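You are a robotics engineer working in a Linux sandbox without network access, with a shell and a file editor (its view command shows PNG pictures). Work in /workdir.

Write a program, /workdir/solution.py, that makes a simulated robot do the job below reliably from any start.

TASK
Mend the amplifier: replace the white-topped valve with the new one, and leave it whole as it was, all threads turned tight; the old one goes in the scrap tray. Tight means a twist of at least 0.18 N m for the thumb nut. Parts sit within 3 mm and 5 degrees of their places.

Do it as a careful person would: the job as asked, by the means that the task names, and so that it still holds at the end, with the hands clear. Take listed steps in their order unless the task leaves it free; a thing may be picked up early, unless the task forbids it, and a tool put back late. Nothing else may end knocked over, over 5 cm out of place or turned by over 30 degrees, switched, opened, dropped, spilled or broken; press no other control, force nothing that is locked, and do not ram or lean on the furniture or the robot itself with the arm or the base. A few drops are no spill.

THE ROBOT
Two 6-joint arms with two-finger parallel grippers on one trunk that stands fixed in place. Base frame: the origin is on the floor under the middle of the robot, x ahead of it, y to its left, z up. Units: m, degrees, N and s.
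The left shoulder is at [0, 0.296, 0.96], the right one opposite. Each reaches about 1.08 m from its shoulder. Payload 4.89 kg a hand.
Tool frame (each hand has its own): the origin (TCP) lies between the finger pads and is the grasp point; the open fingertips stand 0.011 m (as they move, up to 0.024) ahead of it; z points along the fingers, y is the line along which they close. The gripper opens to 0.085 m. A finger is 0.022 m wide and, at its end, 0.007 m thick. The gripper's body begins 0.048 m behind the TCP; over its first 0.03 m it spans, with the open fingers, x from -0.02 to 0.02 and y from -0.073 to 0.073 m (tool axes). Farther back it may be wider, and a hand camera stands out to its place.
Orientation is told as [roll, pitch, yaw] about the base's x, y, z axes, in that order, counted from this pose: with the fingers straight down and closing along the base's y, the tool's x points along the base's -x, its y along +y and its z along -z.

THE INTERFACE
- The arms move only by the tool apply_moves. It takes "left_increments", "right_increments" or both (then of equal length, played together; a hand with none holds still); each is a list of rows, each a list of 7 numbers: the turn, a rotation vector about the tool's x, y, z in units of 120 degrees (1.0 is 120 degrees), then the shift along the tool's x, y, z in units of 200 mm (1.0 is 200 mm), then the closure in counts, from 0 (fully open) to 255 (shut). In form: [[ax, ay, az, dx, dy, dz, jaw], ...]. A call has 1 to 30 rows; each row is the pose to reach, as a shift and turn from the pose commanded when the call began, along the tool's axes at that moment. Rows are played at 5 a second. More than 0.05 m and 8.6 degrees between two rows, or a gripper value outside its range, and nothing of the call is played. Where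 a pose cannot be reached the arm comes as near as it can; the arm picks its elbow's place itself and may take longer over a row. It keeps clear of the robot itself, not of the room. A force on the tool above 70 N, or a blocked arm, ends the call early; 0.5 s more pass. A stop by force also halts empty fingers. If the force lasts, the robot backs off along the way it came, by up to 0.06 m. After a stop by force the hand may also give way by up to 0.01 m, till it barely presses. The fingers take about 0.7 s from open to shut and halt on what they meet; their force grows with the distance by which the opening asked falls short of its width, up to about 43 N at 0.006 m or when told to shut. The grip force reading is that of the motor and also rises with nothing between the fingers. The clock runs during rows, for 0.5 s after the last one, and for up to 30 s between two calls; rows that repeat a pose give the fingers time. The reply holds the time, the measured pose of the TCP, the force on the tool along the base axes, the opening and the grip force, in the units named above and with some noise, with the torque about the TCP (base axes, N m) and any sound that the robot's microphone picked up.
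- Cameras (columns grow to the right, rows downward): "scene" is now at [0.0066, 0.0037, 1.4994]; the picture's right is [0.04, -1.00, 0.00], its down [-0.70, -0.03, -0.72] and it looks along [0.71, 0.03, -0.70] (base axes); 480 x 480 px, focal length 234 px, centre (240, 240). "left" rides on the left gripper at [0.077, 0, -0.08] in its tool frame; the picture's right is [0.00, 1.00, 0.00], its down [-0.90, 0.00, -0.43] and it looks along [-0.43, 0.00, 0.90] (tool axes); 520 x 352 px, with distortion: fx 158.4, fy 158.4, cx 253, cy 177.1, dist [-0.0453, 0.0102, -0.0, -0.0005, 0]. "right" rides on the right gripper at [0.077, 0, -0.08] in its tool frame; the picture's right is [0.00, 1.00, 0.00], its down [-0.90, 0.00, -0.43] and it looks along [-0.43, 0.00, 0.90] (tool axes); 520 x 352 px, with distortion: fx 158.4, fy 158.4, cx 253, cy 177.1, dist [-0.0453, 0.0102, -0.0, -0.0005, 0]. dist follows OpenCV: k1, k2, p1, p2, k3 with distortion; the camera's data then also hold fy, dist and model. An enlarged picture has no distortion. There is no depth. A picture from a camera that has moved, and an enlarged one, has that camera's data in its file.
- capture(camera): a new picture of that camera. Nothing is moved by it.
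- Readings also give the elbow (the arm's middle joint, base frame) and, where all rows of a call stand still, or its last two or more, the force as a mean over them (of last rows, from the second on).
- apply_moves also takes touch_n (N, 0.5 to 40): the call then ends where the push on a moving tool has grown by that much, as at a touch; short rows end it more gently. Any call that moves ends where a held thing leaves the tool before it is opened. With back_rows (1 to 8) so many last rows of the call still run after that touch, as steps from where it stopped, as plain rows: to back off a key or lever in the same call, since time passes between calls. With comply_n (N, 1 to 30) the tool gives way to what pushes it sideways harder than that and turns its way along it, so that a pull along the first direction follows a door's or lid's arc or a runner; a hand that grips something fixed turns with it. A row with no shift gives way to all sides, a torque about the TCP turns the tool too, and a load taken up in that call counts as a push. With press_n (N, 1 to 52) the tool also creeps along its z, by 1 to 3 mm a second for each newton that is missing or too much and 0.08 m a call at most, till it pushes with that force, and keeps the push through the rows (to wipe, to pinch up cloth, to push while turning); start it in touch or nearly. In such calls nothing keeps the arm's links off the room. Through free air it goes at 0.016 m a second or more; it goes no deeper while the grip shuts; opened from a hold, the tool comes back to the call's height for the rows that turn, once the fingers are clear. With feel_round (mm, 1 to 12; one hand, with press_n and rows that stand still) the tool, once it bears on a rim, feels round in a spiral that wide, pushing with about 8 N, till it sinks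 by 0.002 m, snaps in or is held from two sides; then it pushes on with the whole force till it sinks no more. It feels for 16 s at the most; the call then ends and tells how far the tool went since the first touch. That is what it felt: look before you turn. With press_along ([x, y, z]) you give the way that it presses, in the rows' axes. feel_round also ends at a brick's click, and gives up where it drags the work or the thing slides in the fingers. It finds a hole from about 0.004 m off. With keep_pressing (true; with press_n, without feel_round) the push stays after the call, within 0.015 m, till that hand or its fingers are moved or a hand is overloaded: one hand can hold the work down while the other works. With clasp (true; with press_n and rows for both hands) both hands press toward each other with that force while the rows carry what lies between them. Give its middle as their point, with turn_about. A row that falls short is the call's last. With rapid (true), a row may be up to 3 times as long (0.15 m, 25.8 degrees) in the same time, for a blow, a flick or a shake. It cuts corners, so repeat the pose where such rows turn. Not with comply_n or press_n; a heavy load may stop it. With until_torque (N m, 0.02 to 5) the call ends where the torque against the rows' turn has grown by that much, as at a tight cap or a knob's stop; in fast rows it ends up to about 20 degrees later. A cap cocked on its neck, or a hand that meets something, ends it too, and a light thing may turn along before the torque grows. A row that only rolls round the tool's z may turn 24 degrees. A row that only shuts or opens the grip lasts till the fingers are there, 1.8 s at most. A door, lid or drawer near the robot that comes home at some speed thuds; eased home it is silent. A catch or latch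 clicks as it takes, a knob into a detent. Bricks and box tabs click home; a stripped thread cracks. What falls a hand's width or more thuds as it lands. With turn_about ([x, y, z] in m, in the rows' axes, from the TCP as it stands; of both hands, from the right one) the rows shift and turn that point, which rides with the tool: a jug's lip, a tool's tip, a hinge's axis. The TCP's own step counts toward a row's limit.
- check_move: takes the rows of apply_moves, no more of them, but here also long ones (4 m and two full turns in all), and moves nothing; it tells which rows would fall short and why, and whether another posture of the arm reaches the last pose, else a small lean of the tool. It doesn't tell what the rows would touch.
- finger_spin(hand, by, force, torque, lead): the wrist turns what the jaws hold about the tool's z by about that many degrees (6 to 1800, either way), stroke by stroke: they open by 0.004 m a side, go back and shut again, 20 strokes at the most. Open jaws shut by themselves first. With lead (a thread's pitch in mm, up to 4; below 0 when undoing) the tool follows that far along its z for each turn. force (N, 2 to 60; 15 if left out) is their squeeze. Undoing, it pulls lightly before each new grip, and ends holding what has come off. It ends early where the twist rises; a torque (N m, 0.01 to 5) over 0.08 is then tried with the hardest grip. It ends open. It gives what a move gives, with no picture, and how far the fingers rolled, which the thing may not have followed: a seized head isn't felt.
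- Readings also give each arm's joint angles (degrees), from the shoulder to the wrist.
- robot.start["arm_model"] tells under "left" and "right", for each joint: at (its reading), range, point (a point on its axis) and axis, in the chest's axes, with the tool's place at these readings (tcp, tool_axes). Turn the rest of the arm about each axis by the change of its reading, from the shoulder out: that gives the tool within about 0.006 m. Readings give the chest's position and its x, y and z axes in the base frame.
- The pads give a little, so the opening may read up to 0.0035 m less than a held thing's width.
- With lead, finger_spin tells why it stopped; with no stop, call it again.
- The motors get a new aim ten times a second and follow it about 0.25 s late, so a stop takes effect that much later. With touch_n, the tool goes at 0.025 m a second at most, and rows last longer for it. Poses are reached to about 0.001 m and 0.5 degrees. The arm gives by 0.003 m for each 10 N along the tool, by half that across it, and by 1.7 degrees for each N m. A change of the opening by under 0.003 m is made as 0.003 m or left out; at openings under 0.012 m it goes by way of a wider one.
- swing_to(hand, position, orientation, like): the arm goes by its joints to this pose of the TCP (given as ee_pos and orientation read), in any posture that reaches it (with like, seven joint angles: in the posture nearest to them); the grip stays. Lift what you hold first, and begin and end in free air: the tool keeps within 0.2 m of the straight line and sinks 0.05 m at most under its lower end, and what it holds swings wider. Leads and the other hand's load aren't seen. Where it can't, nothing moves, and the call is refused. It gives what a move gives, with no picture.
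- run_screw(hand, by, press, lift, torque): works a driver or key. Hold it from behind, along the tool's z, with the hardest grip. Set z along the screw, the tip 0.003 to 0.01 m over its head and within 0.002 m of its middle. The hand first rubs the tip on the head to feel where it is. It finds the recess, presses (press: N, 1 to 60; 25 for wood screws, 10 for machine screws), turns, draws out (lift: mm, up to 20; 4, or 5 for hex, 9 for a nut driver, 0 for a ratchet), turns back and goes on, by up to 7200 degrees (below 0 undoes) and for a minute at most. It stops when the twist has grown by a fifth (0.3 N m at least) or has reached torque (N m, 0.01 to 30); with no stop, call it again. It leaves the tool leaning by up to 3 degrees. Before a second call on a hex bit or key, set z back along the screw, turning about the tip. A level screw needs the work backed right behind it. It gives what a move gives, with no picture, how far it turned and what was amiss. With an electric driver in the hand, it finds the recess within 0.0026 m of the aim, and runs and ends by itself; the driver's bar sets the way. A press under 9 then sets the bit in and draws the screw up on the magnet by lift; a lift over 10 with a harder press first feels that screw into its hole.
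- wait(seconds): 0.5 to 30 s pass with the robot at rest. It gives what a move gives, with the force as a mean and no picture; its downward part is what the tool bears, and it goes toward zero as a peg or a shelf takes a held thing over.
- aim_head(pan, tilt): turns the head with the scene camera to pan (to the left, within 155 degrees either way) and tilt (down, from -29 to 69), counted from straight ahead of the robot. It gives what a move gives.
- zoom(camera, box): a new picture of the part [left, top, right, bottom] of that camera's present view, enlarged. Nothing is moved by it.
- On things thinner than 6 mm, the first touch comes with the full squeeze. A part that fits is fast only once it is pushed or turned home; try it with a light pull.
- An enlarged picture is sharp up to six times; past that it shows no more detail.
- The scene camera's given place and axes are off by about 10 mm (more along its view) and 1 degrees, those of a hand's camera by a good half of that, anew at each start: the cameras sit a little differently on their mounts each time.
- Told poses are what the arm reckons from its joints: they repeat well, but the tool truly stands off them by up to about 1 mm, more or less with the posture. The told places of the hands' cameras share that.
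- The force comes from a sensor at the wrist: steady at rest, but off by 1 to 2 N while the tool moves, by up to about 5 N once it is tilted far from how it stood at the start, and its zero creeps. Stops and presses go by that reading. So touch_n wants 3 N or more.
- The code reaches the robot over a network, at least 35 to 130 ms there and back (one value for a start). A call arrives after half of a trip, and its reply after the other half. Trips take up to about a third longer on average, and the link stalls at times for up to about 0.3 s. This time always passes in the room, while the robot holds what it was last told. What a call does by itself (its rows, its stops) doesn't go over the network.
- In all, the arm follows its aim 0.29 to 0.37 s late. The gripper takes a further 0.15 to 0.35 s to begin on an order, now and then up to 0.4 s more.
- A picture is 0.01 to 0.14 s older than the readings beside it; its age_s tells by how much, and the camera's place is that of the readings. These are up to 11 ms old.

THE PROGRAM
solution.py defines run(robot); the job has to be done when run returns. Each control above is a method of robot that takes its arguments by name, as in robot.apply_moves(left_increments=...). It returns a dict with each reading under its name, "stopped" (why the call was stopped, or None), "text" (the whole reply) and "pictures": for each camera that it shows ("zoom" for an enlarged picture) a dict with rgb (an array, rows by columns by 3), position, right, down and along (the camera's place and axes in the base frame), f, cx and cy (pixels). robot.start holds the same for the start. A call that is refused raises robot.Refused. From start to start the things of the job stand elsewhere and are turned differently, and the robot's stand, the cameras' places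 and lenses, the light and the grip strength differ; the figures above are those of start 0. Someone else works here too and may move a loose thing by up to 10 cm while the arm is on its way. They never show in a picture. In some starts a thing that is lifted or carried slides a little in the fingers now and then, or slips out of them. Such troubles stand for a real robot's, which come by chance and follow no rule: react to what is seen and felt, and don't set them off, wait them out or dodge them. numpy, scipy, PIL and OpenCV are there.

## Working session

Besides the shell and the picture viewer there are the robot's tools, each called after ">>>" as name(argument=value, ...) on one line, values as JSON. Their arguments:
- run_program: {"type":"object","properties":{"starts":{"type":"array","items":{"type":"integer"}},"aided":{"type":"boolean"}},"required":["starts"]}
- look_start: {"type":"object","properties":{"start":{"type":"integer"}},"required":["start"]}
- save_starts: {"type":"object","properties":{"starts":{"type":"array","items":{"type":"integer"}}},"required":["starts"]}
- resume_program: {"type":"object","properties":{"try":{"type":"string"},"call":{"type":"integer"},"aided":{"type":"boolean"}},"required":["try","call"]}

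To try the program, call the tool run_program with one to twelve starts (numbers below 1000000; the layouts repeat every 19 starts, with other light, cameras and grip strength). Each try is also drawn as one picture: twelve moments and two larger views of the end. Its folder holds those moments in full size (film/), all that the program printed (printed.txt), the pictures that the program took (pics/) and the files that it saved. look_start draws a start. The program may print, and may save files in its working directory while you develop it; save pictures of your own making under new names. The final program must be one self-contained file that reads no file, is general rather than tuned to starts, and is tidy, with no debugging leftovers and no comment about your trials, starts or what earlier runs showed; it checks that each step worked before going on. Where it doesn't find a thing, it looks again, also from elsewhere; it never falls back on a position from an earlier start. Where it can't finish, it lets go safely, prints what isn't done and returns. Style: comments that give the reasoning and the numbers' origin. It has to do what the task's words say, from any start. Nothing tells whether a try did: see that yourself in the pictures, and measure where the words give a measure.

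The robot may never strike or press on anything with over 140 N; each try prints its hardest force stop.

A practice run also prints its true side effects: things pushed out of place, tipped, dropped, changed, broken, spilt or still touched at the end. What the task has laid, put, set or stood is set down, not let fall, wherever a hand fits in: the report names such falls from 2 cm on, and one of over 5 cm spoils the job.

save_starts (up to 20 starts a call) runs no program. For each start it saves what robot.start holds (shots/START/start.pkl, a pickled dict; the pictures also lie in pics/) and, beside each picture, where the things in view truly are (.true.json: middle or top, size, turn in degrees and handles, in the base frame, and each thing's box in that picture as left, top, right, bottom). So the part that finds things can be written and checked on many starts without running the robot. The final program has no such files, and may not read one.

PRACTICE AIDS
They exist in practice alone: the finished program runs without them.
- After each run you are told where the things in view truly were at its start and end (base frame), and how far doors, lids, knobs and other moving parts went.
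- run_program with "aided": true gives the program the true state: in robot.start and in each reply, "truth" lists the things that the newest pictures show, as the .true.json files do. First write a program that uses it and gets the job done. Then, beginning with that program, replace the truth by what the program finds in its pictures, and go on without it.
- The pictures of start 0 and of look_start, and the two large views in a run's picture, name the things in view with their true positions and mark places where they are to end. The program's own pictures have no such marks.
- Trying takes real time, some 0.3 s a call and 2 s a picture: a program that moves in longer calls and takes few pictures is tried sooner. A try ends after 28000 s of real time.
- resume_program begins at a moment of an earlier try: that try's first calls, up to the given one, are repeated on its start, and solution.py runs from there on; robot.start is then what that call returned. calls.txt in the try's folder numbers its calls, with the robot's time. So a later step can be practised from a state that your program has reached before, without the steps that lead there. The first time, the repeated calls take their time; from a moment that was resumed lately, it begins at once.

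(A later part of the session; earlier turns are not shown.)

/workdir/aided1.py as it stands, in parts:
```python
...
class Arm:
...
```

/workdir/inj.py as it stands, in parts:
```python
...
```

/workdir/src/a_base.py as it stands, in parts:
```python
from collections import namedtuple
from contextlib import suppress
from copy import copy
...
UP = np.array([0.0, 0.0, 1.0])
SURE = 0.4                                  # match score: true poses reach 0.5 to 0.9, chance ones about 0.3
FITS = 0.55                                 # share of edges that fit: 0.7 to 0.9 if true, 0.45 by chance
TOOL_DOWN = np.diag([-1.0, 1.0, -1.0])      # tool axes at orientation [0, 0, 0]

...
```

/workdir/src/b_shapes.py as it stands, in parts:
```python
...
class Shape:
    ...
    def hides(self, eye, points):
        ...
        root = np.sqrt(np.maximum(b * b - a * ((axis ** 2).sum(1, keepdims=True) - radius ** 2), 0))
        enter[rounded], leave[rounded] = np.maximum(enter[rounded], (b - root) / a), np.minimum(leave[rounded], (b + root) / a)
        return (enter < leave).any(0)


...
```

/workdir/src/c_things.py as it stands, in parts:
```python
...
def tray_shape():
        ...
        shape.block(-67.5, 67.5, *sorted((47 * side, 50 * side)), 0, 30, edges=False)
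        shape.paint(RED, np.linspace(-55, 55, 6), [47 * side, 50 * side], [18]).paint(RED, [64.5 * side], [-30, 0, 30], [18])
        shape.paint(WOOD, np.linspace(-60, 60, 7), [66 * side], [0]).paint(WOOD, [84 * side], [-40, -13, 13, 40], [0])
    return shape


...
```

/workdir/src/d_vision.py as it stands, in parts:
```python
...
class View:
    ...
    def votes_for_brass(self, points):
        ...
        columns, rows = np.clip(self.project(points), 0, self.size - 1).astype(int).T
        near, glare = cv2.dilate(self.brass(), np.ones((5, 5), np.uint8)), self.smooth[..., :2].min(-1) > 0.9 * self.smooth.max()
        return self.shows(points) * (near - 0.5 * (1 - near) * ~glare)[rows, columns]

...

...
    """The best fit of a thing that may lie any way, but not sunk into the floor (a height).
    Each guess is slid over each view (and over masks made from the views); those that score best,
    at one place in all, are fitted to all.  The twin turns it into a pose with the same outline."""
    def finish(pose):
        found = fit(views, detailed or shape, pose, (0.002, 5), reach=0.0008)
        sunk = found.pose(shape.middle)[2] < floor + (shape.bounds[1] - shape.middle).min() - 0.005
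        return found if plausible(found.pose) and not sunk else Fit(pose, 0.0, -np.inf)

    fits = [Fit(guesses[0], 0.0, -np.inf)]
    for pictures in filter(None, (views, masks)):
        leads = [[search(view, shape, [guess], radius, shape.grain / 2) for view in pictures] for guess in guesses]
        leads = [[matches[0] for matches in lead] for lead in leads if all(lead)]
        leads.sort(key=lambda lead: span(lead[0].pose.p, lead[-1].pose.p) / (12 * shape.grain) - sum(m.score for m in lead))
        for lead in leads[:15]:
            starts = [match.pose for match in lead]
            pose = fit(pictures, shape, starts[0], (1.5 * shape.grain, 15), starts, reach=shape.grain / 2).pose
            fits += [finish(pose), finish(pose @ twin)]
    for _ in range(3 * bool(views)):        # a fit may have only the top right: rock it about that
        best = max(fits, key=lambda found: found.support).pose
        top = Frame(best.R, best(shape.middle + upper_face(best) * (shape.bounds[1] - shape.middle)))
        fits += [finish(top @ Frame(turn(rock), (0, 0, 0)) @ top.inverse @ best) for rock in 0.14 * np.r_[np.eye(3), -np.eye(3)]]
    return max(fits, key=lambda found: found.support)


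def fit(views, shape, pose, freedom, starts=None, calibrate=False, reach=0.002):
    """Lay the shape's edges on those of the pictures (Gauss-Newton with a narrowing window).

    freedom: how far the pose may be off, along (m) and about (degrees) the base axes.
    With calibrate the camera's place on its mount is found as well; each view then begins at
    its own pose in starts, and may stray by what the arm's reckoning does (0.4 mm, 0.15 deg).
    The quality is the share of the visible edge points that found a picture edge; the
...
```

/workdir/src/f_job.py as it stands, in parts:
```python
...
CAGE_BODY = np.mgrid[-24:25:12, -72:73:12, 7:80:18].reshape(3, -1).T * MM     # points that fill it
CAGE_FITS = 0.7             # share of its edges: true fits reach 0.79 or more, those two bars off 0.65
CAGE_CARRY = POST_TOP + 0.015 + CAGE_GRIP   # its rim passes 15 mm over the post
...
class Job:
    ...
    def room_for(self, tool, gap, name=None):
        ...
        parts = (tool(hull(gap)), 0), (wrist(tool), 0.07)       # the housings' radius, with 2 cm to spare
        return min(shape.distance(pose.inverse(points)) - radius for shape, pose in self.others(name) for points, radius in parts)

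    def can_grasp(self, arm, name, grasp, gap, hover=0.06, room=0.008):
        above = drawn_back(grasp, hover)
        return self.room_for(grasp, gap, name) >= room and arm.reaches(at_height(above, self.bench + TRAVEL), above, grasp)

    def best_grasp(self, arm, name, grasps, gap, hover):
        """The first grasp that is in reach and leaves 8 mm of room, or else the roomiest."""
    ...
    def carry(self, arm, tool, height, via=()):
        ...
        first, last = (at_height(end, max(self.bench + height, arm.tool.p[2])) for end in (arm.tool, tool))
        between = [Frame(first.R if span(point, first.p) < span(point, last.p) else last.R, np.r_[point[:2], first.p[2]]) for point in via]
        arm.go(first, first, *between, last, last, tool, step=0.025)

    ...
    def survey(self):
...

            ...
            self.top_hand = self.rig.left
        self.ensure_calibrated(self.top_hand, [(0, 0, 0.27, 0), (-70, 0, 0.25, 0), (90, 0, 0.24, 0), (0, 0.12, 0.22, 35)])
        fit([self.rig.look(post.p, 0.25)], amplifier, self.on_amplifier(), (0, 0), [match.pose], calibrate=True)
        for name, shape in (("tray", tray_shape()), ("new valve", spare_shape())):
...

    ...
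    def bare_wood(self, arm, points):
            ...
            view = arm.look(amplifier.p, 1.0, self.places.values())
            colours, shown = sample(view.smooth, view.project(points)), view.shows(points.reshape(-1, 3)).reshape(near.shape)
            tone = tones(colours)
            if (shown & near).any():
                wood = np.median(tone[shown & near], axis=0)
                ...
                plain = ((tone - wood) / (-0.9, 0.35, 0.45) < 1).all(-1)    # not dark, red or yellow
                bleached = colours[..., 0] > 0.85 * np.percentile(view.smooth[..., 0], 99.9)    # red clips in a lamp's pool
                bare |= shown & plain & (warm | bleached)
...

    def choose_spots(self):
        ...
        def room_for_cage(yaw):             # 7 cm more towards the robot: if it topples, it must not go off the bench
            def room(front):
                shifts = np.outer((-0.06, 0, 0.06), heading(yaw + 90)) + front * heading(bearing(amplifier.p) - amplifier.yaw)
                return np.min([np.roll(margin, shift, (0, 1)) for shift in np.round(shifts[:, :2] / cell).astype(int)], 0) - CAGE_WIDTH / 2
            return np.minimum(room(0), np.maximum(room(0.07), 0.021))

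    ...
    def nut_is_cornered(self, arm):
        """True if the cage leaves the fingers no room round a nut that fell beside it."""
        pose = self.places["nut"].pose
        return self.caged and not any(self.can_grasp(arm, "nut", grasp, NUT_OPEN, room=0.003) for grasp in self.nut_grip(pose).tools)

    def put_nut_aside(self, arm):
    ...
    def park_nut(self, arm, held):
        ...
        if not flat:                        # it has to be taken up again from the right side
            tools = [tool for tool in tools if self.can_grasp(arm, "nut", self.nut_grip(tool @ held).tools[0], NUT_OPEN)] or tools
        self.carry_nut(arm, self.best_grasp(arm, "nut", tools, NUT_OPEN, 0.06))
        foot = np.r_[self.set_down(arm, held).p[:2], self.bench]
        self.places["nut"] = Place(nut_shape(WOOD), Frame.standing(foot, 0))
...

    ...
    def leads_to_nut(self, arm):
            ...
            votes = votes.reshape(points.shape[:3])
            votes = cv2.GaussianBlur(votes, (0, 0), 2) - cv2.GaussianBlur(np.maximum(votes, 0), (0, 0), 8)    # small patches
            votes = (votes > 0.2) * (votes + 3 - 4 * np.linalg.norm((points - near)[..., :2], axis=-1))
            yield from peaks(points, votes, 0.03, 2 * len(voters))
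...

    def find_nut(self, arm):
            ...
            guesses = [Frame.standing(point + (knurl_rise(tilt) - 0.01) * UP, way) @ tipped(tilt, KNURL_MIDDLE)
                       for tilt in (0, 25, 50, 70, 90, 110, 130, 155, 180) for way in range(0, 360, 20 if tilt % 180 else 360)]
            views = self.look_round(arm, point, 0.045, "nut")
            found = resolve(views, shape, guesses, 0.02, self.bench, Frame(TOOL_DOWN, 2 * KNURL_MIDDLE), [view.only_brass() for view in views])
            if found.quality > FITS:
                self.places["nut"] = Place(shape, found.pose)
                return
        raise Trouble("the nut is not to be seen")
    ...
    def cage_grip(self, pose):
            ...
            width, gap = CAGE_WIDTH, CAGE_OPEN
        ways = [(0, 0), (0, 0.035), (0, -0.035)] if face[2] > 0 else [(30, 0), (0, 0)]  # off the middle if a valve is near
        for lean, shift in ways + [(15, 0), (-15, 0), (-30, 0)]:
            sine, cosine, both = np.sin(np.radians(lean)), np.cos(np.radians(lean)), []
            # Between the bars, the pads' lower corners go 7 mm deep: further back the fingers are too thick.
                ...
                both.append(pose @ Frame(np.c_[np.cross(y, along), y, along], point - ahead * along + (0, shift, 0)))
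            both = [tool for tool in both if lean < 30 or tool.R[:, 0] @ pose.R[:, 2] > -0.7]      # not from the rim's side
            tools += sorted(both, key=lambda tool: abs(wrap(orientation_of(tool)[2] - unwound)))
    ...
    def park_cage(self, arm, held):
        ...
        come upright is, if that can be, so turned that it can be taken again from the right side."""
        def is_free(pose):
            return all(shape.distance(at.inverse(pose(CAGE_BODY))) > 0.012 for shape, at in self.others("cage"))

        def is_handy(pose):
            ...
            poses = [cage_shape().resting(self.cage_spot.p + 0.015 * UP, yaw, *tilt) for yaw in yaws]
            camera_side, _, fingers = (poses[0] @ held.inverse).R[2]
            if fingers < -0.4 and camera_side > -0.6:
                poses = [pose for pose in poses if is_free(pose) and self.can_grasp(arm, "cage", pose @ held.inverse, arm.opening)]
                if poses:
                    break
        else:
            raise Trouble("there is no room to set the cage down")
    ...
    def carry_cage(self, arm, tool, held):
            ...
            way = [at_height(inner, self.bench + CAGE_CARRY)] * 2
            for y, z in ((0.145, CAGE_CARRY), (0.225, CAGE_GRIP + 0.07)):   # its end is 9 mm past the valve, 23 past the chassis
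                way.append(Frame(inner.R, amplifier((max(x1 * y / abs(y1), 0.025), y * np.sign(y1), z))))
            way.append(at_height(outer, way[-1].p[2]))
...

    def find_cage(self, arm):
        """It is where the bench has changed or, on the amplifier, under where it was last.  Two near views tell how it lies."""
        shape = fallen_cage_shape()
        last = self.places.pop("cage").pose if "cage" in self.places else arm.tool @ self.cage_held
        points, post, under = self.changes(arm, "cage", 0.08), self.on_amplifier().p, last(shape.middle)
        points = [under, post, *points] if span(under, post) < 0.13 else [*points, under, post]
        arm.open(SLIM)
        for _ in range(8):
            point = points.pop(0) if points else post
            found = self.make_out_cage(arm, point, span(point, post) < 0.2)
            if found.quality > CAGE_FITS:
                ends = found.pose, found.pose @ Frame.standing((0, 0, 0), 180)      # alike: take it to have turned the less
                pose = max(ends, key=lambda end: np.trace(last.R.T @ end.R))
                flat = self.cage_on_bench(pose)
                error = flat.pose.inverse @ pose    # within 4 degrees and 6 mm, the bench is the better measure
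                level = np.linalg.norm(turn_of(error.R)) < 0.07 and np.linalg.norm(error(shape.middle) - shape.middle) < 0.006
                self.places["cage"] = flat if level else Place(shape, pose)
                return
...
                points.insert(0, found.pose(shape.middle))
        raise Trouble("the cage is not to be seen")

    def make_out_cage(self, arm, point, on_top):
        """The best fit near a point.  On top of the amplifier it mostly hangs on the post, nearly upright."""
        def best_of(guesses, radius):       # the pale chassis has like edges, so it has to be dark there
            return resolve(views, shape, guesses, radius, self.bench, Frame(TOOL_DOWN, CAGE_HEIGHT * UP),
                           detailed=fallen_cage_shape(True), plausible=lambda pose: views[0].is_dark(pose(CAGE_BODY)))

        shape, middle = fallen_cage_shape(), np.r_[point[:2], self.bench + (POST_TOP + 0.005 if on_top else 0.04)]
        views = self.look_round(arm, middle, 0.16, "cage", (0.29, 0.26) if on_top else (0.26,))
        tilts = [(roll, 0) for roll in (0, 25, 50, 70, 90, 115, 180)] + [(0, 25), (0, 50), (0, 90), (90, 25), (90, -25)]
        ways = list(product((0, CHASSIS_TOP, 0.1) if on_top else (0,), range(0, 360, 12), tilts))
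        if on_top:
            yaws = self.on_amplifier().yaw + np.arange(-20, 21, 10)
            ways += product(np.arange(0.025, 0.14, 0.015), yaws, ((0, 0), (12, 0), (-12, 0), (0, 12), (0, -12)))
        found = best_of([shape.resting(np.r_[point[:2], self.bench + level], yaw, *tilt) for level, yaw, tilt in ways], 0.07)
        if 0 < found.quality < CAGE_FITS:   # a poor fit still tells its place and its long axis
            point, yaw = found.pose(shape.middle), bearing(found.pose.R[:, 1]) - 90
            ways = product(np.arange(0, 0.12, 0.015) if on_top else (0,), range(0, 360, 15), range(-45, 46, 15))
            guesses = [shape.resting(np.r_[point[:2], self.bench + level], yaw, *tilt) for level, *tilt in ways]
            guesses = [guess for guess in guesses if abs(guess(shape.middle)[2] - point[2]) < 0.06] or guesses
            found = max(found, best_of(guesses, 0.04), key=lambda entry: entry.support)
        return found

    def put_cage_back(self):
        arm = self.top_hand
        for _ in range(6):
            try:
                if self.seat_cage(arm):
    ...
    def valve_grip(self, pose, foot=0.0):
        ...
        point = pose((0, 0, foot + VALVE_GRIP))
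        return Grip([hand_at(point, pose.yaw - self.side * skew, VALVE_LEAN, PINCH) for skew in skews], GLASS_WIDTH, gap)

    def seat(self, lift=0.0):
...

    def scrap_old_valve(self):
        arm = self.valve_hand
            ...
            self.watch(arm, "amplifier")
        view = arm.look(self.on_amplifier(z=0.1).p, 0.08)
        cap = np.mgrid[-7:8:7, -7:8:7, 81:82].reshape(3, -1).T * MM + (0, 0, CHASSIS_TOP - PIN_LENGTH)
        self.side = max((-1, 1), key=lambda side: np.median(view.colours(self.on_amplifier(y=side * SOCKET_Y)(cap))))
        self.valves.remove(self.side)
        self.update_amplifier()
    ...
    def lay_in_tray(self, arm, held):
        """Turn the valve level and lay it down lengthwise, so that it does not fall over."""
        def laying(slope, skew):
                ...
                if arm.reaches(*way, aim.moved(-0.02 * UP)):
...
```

```bash
cd /workdir && cat > p1.py <<'E'
from ed import *
F='f_job.py'
rep('a_base.py','from collections import namedtuple\n','''"""Mend the amplifier: thumb nut off, cage off, white-topped valve into the scrap tray,
new valve into its socket, cage back on, nut back on and turned tight.

Things are found by laying a measured model of their edges and colours on the pictures.  The
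head camera gives rough places.  The hand cameras, each first calibrated on the amplifier, give
exact ones, and heights are felt.  One hand works from above on the nut and the cage; the left
one takes the valves from the front.  Whatever is to be gripped is looked at again just before,
whatever is to be fitted is measured in the fingers, and a nut or cage that has been moved or
has slipped out is looked for and taken up again.

Lengths are in metres and angles in degrees, unless a comment says otherwise.
"""
from collections import namedtuple
''')
rep('a_base.py','''SURE = 0.4                                  # match score: true poses reach 0.5 to 0.9, chance ones about 0.3
FITS = 0.55                                 # share of edges that fit: 0.7 to 0.9 if true, 0.45 by chance
''','''SURE = 0.4                                  # match score: between chance (0.3) and a true pose (0.5 or more)
FITS = 0.55                                 # share of edges that fit: between chance (0.45) and true (0.7 or more)
''')
rep('b_shapes.py','''        enter[rounded], leave[rounded] = np.maximum(enter[rounded], (b - root) / a), np.minimum(leave[rounded], (b + root) / a)
''','''        enter[rounded] = np.maximum(enter[rounded], (b - root) / a)
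        leave[rounded] = np.minimum(leave[rounded], (b + root) / a)
''')
rep('c_things.py','''[47 * side, 50 * side], [18]).paint(RED, [64.5''','''[47 * side, 50 * side], [18])
        shape.paint(RED, [64.5''')
rep('d_vision.py','''        near, glare = cv2.dilate(self.brass(), np.ones((5, 5), np.uint8)), self.smooth[..., :2].min(-1) > 0.9 * self.smooth.max()
''','''        near = cv2.dilate(self.brass(), np.ones((5, 5), np.uint8))
        glare = self.smooth[..., :2].min(-1) > 0.9 * self.smooth.max()
''')
between('d_vision.py','def resolve(','def fit(','''def resolve(views, shape, guesses, radius, floor, twin, masks=(), detailed=None, plausible=lambda pose: True):
    """The best fit of a thing that may lie any way, but not sunk into the floor (a height).
    Each guess is slid over each view (and over masks made from the views); those that score best,
    at one place in all, are fitted to all.  The twin turns it into a pose with the same outline."""
    half = shape.bounds[1] - shape.middle

    def promise(lead):
        return sum(match.score for match in lead) - span(lead[0].pose.p, lead[-1].pose.p) / (12 * shape.grain)

    def finish(pose):
        found = fit(views, detailed or shape, pose, (0.002, 5), reach=0.0008)
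        sunk = found.pose(shape.middle)[2] < floor + half.min() - 0.005
        return found if plausible(found.pose) and not sunk else Fit(pose, 0.0, -np.inf)

    fits = [Fit(guesses[0], 0.0, -np.inf)]
    for pictures in filter(None, (views, masks)):
        leads = [[search(view, shape, [guess], radius, shape.grain / 2) for view in pictures] for guess in guesses]
        leads = [[matches[0] for matches in lead] for lead in leads if all(lead)]
        for lead in sorted(leads, key=promise, reverse=True)[:15]:
            starts = [match.pose for match in lead]
            pose = fit(pictures, shape, starts[0], (1.5 * shape.grain, 15), starts, reach=shape.grain / 2).pose
            fits += [finish(pose), finish(pose @ twin)]
    for _ in range(3 if views else 0):      # a fit may have only the top right: rock it by 8 degrees about that
        best = max(fits, key=lambda found: found.support).pose
        top = Frame(best.R, best(shape.middle + upper_face(best) * half))
        rocks = [Frame(turn(np.radians(8) * axis), (0, 0, 0)) for axis in np.r_[np.eye(3), -np.eye(3)]]
        fits += [finish(top @ rock @ top.inverse @ best) for rock in rocks]
    return max(fits, key=lambda found: found.support)


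''')
rep(F,'''        return min(shape.distance(pose.inverse(points)) - radius for shape, pose in self.others(name) for points, radius in parts)
''','''        return min(shape.distance(pose.inverse(points)) - radius
                   for shape, pose in self.others(name) for points, radius in parts)
''')
rep(F,'''        above = drawn_back(grasp, hover)
        return self.room_for(grasp, gap, name) >= room and arm.reaches(at_height(above, self.bench + TRAVEL), above, grasp)
''','''        above = drawn_back(grasp, hover)
        way = at_height(above, self.bench + TRAVEL), above, grasp
        return self.room_for(grasp, gap, name) >= room and arm.reaches(*way)
''')
rep(F,'''        between = [Frame(first.R if span(point, first.p) < span(point, last.p) else last.R, np.r_[point[:2], first.p[2]]) for point in via]
''','''        between = [Frame(min(first, last, key=lambda end: span(point, end.p)).R, np.r_[point[:2], first.p[2]])
                   for point in via]
''')
rep(F,'''        self.ensure_calibrated(self.top_hand, [(0, 0, 0.27, 0), (-70, 0, 0.25, 0), (90, 0, 0.24, 0), (0, 0.12, 0.22, 35)])
''','''        stations = [(0, 0, 0.27, 0), (-70, 0, 0.25, 0), (90, 0, 0.24, 0), (0, 0.12, 0.22, 35)]
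        self.ensure_calibrated(self.top_hand, stations)
''')
rep(F,'''            colours, shown = sample(view.smooth, view.project(points)), view.shows(points.reshape(-1, 3)).reshape(near.shape)
            tone = tones(colours)
''','''            colours = sample(view.smooth, view.project(points))
            tone, shown = tones(colours), view.shows(points.reshape(-1, 3)).reshape(near.shape)
''')
rep(F,'''np.percentile(view.smooth[..., 0], 99.9)    # red clips in a lamp's pool''','''np.percentile(view.smooth[..., 0], 99.9)    # in a lamp's pool''')
rep(F,'''                shifts = np.outer((-0.06, 0, 0.06), heading(yaw + 90)) + front * heading(bearing(amplifier.p) - amplifier.yaw)
                return np.min([np.roll(margin, shift, (0, 1)) for shift in np.round(shifts[:, :2] / cell).astype(int)], 0) - CAGE_WIDTH / 2
''','''                outward = heading(bearing(amplifier.p) - amplifier.yaw)
                shifts = np.round((np.outer((-0.06, 0, 0.06), heading(yaw + 90)) + front * outward) / cell).astype(int)
                return np.min([np.roll(margin, shift[:2], (0, 1)) for shift in shifts], 0) - CAGE_WIDTH / 2
''')
rep(F,'''        pose = self.places["nut"].pose
        return self.caged and not any(self.can_grasp(arm, "nut", grasp, NUT_OPEN, room=0.003) for grasp in self.nut_grip(pose).tools)
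''','''        grasps = self.nut_grip(self.places["nut"].pose).tools
        return self.caged and not any(self.can_grasp(arm, "nut", grasp, NUT_OPEN, room=0.003) for grasp in grasps)
''')
rep(F,'''            tools = [tool for tool in tools if self.can_grasp(arm, "nut", self.nut_grip(tool @ held).tools[0], NUT_OPEN)] or tools
''','''            tools = [tool for tool in tools
                     if self.can_grasp(arm, "nut", self.nut_grip(tool @ held).tools[0], NUT_OPEN)] or tools
''')
rep(F,'''            votes = cv2.GaussianBlur(votes, (0, 0), 2) - cv2.GaussianBlur(np.maximum(votes, 0), (0, 0), 8)    # small patches
''','''            around = cv2.GaussianBlur(np.maximum(votes, 0), (0, 0), 8)      # only small patches count
            votes = cv2.GaussianBlur(votes, (0, 0), 2) - around
''')
rep(F,'''                       for tilt in (0, 25, 50, 70, 90, 110, 130, 155, 180) for way in range(0, 360, 20 if tilt % 180 else 360)]
            views = self.look_round(arm, point, 0.045, "nut")
            found = resolve(views, shape, guesses, 0.02, self.bench, Frame(TOOL_DOWN, 2 * KNURL_MIDDLE), [view.only_brass() for view in views])
''','''                       for tilt in (0, 25, 50, 70, 90, 110, 130, 155, 180)
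                       for way in range(0, 360, 20 if tilt % 180 else 360)]
            views = self.look_round(arm, point, 0.045, "nut")
            masks = [view.only_brass() for view in views]
            found = resolve(views, shape, guesses, 0.02, self.bench, Frame(TOOL_DOWN, 2 * KNURL_MIDDLE), masks)
''')
rep(F,'''        ways = [(0, 0), (0, 0.035), (0, -0.035)] if face[2] > 0 else [(30, 0), (0, 0)]  # off the middle if a valve is near
        for lean, shift in ways + [(15, 0), (-15, 0), (-30, 0)]:
''','''        # Off its middle, or with another lean, only where something is in the way or it is out of reach.
        ways = [(0, 0), (0, 0.035), (0, -0.035)] if face[2] > 0 else [(30, 0), (0, 0)]
        for lean, shift in ways + [(15, 0), (-15, 0), (-30, 0)]:
''')
rep(F,'''@ pose.R[:, 2] > -0.7]      # not from the rim's side''','''@ pose.R[:, 2] > -0.7]   # not from the rim''')
rep(F,'''        def is_free(pose):
            return all(shape.distance(at.inverse(pose(CAGE_BODY))) > 0.012 for shape, at in self.others("cage"))
''','''        def is_possible(pose):
            room = min(shape.distance(at.inverse(pose(CAGE_BODY))) for shape, at in self.others("cage"))
            return room > 0.012 and self.can_grasp(arm, "cage", pose @ held.inverse, arm.opening)
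''')
rep(F,'''            camera_side, _, fingers = (poses[0] @ held.inverse).R[2]
            if fingers < -0.4 and camera_side > -0.6:
                poses = [pose for pose in poses if is_free(pose) and self.can_grasp(arm, "cage", pose @ held.inverse, arm.opening)]
                if poses:
                    break
''','''            camera_side, _, fingers = (poses[0] @ held.inverse).R[2]        # how steeply they point up
            poses = list(filter(is_possible, poses)) if fingers < -0.4 and camera_side > -0.6 else []
            if poses:
                break
''')
rep(F,'''            for y, z in ((0.145, CAGE_CARRY), (0.225, CAGE_GRIP + 0.07)):   # its end is 9 mm past the valve, 23 past the chassis
''','''            # At these two corners its end is 9 mm past the valve, and 23 mm past the chassis.
            for y, z in ((0.145, CAGE_CARRY), (0.225, CAGE_GRIP + 0.07)):
''')
between(F,'    def find_cage(self, arm):','    def make_out_cage','''    def find_cage(self, arm):
        """It is where the bench has changed or, on the amplifier, under where it was last."""
        shape = fallen_cage_shape()
        last = self.places.pop("cage").pose if "cage" in self.places else arm.tool @ self.cage_held
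        points, post, under = self.changes(arm, "cage", 0.08), self.on_amplifier().p, last(shape.middle)
        points = [under, post, *points] if span(under, post) < 0.13 else [*points, under, post]
        arm.open(SLIM)
        for _ in range(8):
            point = points.pop(0) if points else post
            found = self.make_out_cage(arm, point, span(point, post) < 0.2)
            if found.quality > CAGE_FITS:
                break
            if found.quality > FITS and span(found.pose(shape.middle), point) > 0.02:   # look again, straight at it
                points.insert(0, found.pose(shape.middle))
        else:
            raise Trouble("the cage is not to be seen")
        ends = found.pose, found.pose @ Frame.standing((0, 0, 0), 180)
        pose = max(ends, key=lambda end: np.trace(last.R.T @ end.R))        # alike: take it to have turned the less
        flat = self.cage_on_bench(pose)
        error = flat.pose.inverse @ pose    # within 4 degrees and 6 mm, the bench is the better measure
        turned, shifted = np.degrees(turn_of(error.R)), error(shape.middle) - shape.middle
        level = np.linalg.norm(turned) < 4 and np.linalg.norm(shifted) < 0.006
        self.places["cage"] = flat if level else Place(shape, pose)

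''')
between(F,'    def make_out_cage','    def put_cage_back','''    def make_out_cage(self, arm, point, on_top):
        """The best fit to two near views of a point.  On top of the amplifier it mostly hangs on the post."""
        def lying(point, ways):
            return [shape.resting(np.r_[point[:2], self.bench + level], yaw, *tilt) for level, yaw, tilt in ways]

        def best_of(guesses, radius):       # the pale chassis has like edges, so it has to be dark there
            return resolve(views, shape, guesses, radius, self.bench, Frame(TOOL_DOWN, CAGE_HEIGHT * UP),
                           detailed=fallen_cage_shape(True), plausible=lambda pose: views[0].is_dark(pose(CAGE_BODY)))

        shape, middle = fallen_cage_shape(), np.r_[point[:2], self.bench + (POST_TOP + 0.005 if on_top else 0.04)]
        views = self.look_round(arm, middle, 0.16, "cage", (0.29, 0.26) if on_top else (0.26,))
        tilts = [(roll, 0) for roll in (0, 25, 50, 70, 90, 115, 180)] + [(0, 25), (0, 50), (0, 90), (90, 25), (90, -25)]
        ways = list(product((0, CHASSIS_TOP, 0.1) if on_top else (0,), range(0, 360, 12), tilts))
        if on_top:                          # so near the camera, a guess must be right to 10 mm in height
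            yaws = self.on_amplifier().yaw + np.arange(-20, 21, 10)
            ways += product(np.arange(0.025, 0.14, 0.015), yaws, ((0, 0), (12, 0), (-12, 0), (0, 12), (0, -12)))
        found = best_of(lying(point, ways), 0.07)
        if 0 < found.quality < CAGE_FITS:   # a poor fit still tells its place and its long axis
            point, yaw = found.pose(shape.middle), bearing(found.pose.R[:, 1]) - 90
            tilts = product(range(0, 360, 15), range(-45, 46, 15))
            guesses = lying(point, product(np.arange(0, 0.12, 0.015) if on_top else (0,), [yaw], tilts))
            guesses = [guess for guess in guesses if abs(guess(shape.middle)[2] - point[2]) < 0.06] or guesses
            found = max(found, best_of(guesses, 0.04), key=lambda entry: entry.support)
        return found

''')
rep(F,'''CAGE_FITS = 0.7             # share of its edges: true fits reach 0.79 or more, those two bars off 0.65''',
'''CAGE_FITS = 0.7             # over FITS, because its bars repeat: a pose some bars off still fits by two thirds''')
rep(F,'''        return Grip([hand_at(point, pose.yaw - self.side * skew, VALVE_LEAN, PINCH) for skew in skews], GLASS_WIDTH, gap)
''','''        tools = [hand_at(point, pose.yaw - self.side * skew, VALVE_LEAN, PINCH) for skew in skews]
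        return Grip(tools, GLASS_WIDTH, gap)
''')
rep(F,'''    def scrap_old_valve(self):''','''    def white_side(self, arm):
        """Which socket holds the white-topped valve: 1 for the left one, -1 for the right one.  The other
        top is a dark mirror with a few gleams, so the darkest fifths of the two are compared."""
        top = np.mgrid[-8:9:4, -8:9:4, 80:81].reshape(3, -1).T * MM + (0, 0, CHASSIS_TOP - PIN_LENGTH)
        for yaw in (0, 60, -60, 0):
            view = arm.look(self.on_amplifier(z=0.1).p, 0.08)
            left, right = (np.percentile(view.colours(self.on_amplifier(y=y)(top)), 20) for y in (SOCKET_Y, -SOCKET_Y))
            if max(left, right) > 1.5 * min(left, right):
                return 1 if left > right else -1
            self.overlook(arm, self.on_amplifier().p, self.on_amplifier().yaw + yaw)
            self.watch(arm, "amplifier")
        raise Trouble("neither valve has a white top")

    def scrap_old_valve(self):''')
between(F,'''        view = arm.look(self.on_amplifier(z=0.1).p, 0.08)
        cap =''','        self.valves.remove','''        self.side = self.white_side(arm)
''')
between(F,'''        def laying(slope, skew):''','''                if arm.reaches(*way, aim''','''        def laying(slope, skew):            # it rests on its base or on its pins
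            tray, sine, cosine = self.places["tray"].pose, np.sin(np.radians(slope)), np.cos(np.radians(slope))
            rise = TRAY_FLOOR + max(0.016 * cosine + (VALVE_GRIP - PIN_LENGTH) * sine, VALVE_GRIP * sine)
            point = tray.p + (VALVE_GRIP - VALVE_HEIGHT / 2) * cosine * heading(tray.yaw + skew) + rise * UP
            return hand_at(point, tray.yaw + skew, VALVE_LEAN - 90 + slope, PINCH)

        # A far tray is reached only with the valve sloping or askew; at 90 degrees it is stood on its pins.
        skews = [end + skew for skew in (0, 10, -10, 20, -20, 30, -30) for end in (180, 0)]
        for _ in range(4):
            for slope, skew in product((3, 15, 27, 90), skews):
                aim, yaw = laying(slope, skew), orientation_of(arm.tool)[2]
                way = [at_height(arm.tool, self.bench + 0.19),
                       hand_at(np.r_[(arm.tool.p + aim.p)[:2] / 2, self.bench + 0.2], yaw, slope / 3),
                       at_height(aim, self.bench + 0.17), aim.moved(0.04 * UP)]
''')
rep(F,'''> -0.75:       # leaning far, it might meet something with its wrist, unfelt''','''> -0.75:       # leaning far, its wrist might touch first, unfelt''')
E
python3 p1.py; python3 build.py; awk 'length>120{print FILENAME":"FNR": "length}' src/*.py; grep -n -i -E "trial|start [0-9]|run[s ]|tried|earlier|debug|todo" solution.py
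```

```text
1891 lines
unused [] []
516:    edges that run the right way and half for colours that differ as the model's do."""
1467:        shape, tried = nut_shape().plain(), []
1469:            if any(np.linalg.norm(point - other) < 0.012 for other in tried):
1471:            tried.append(point)
```

```bash
cd /workdir && python3 build.py inj.py dev.py
```

```text
1996 lines
```

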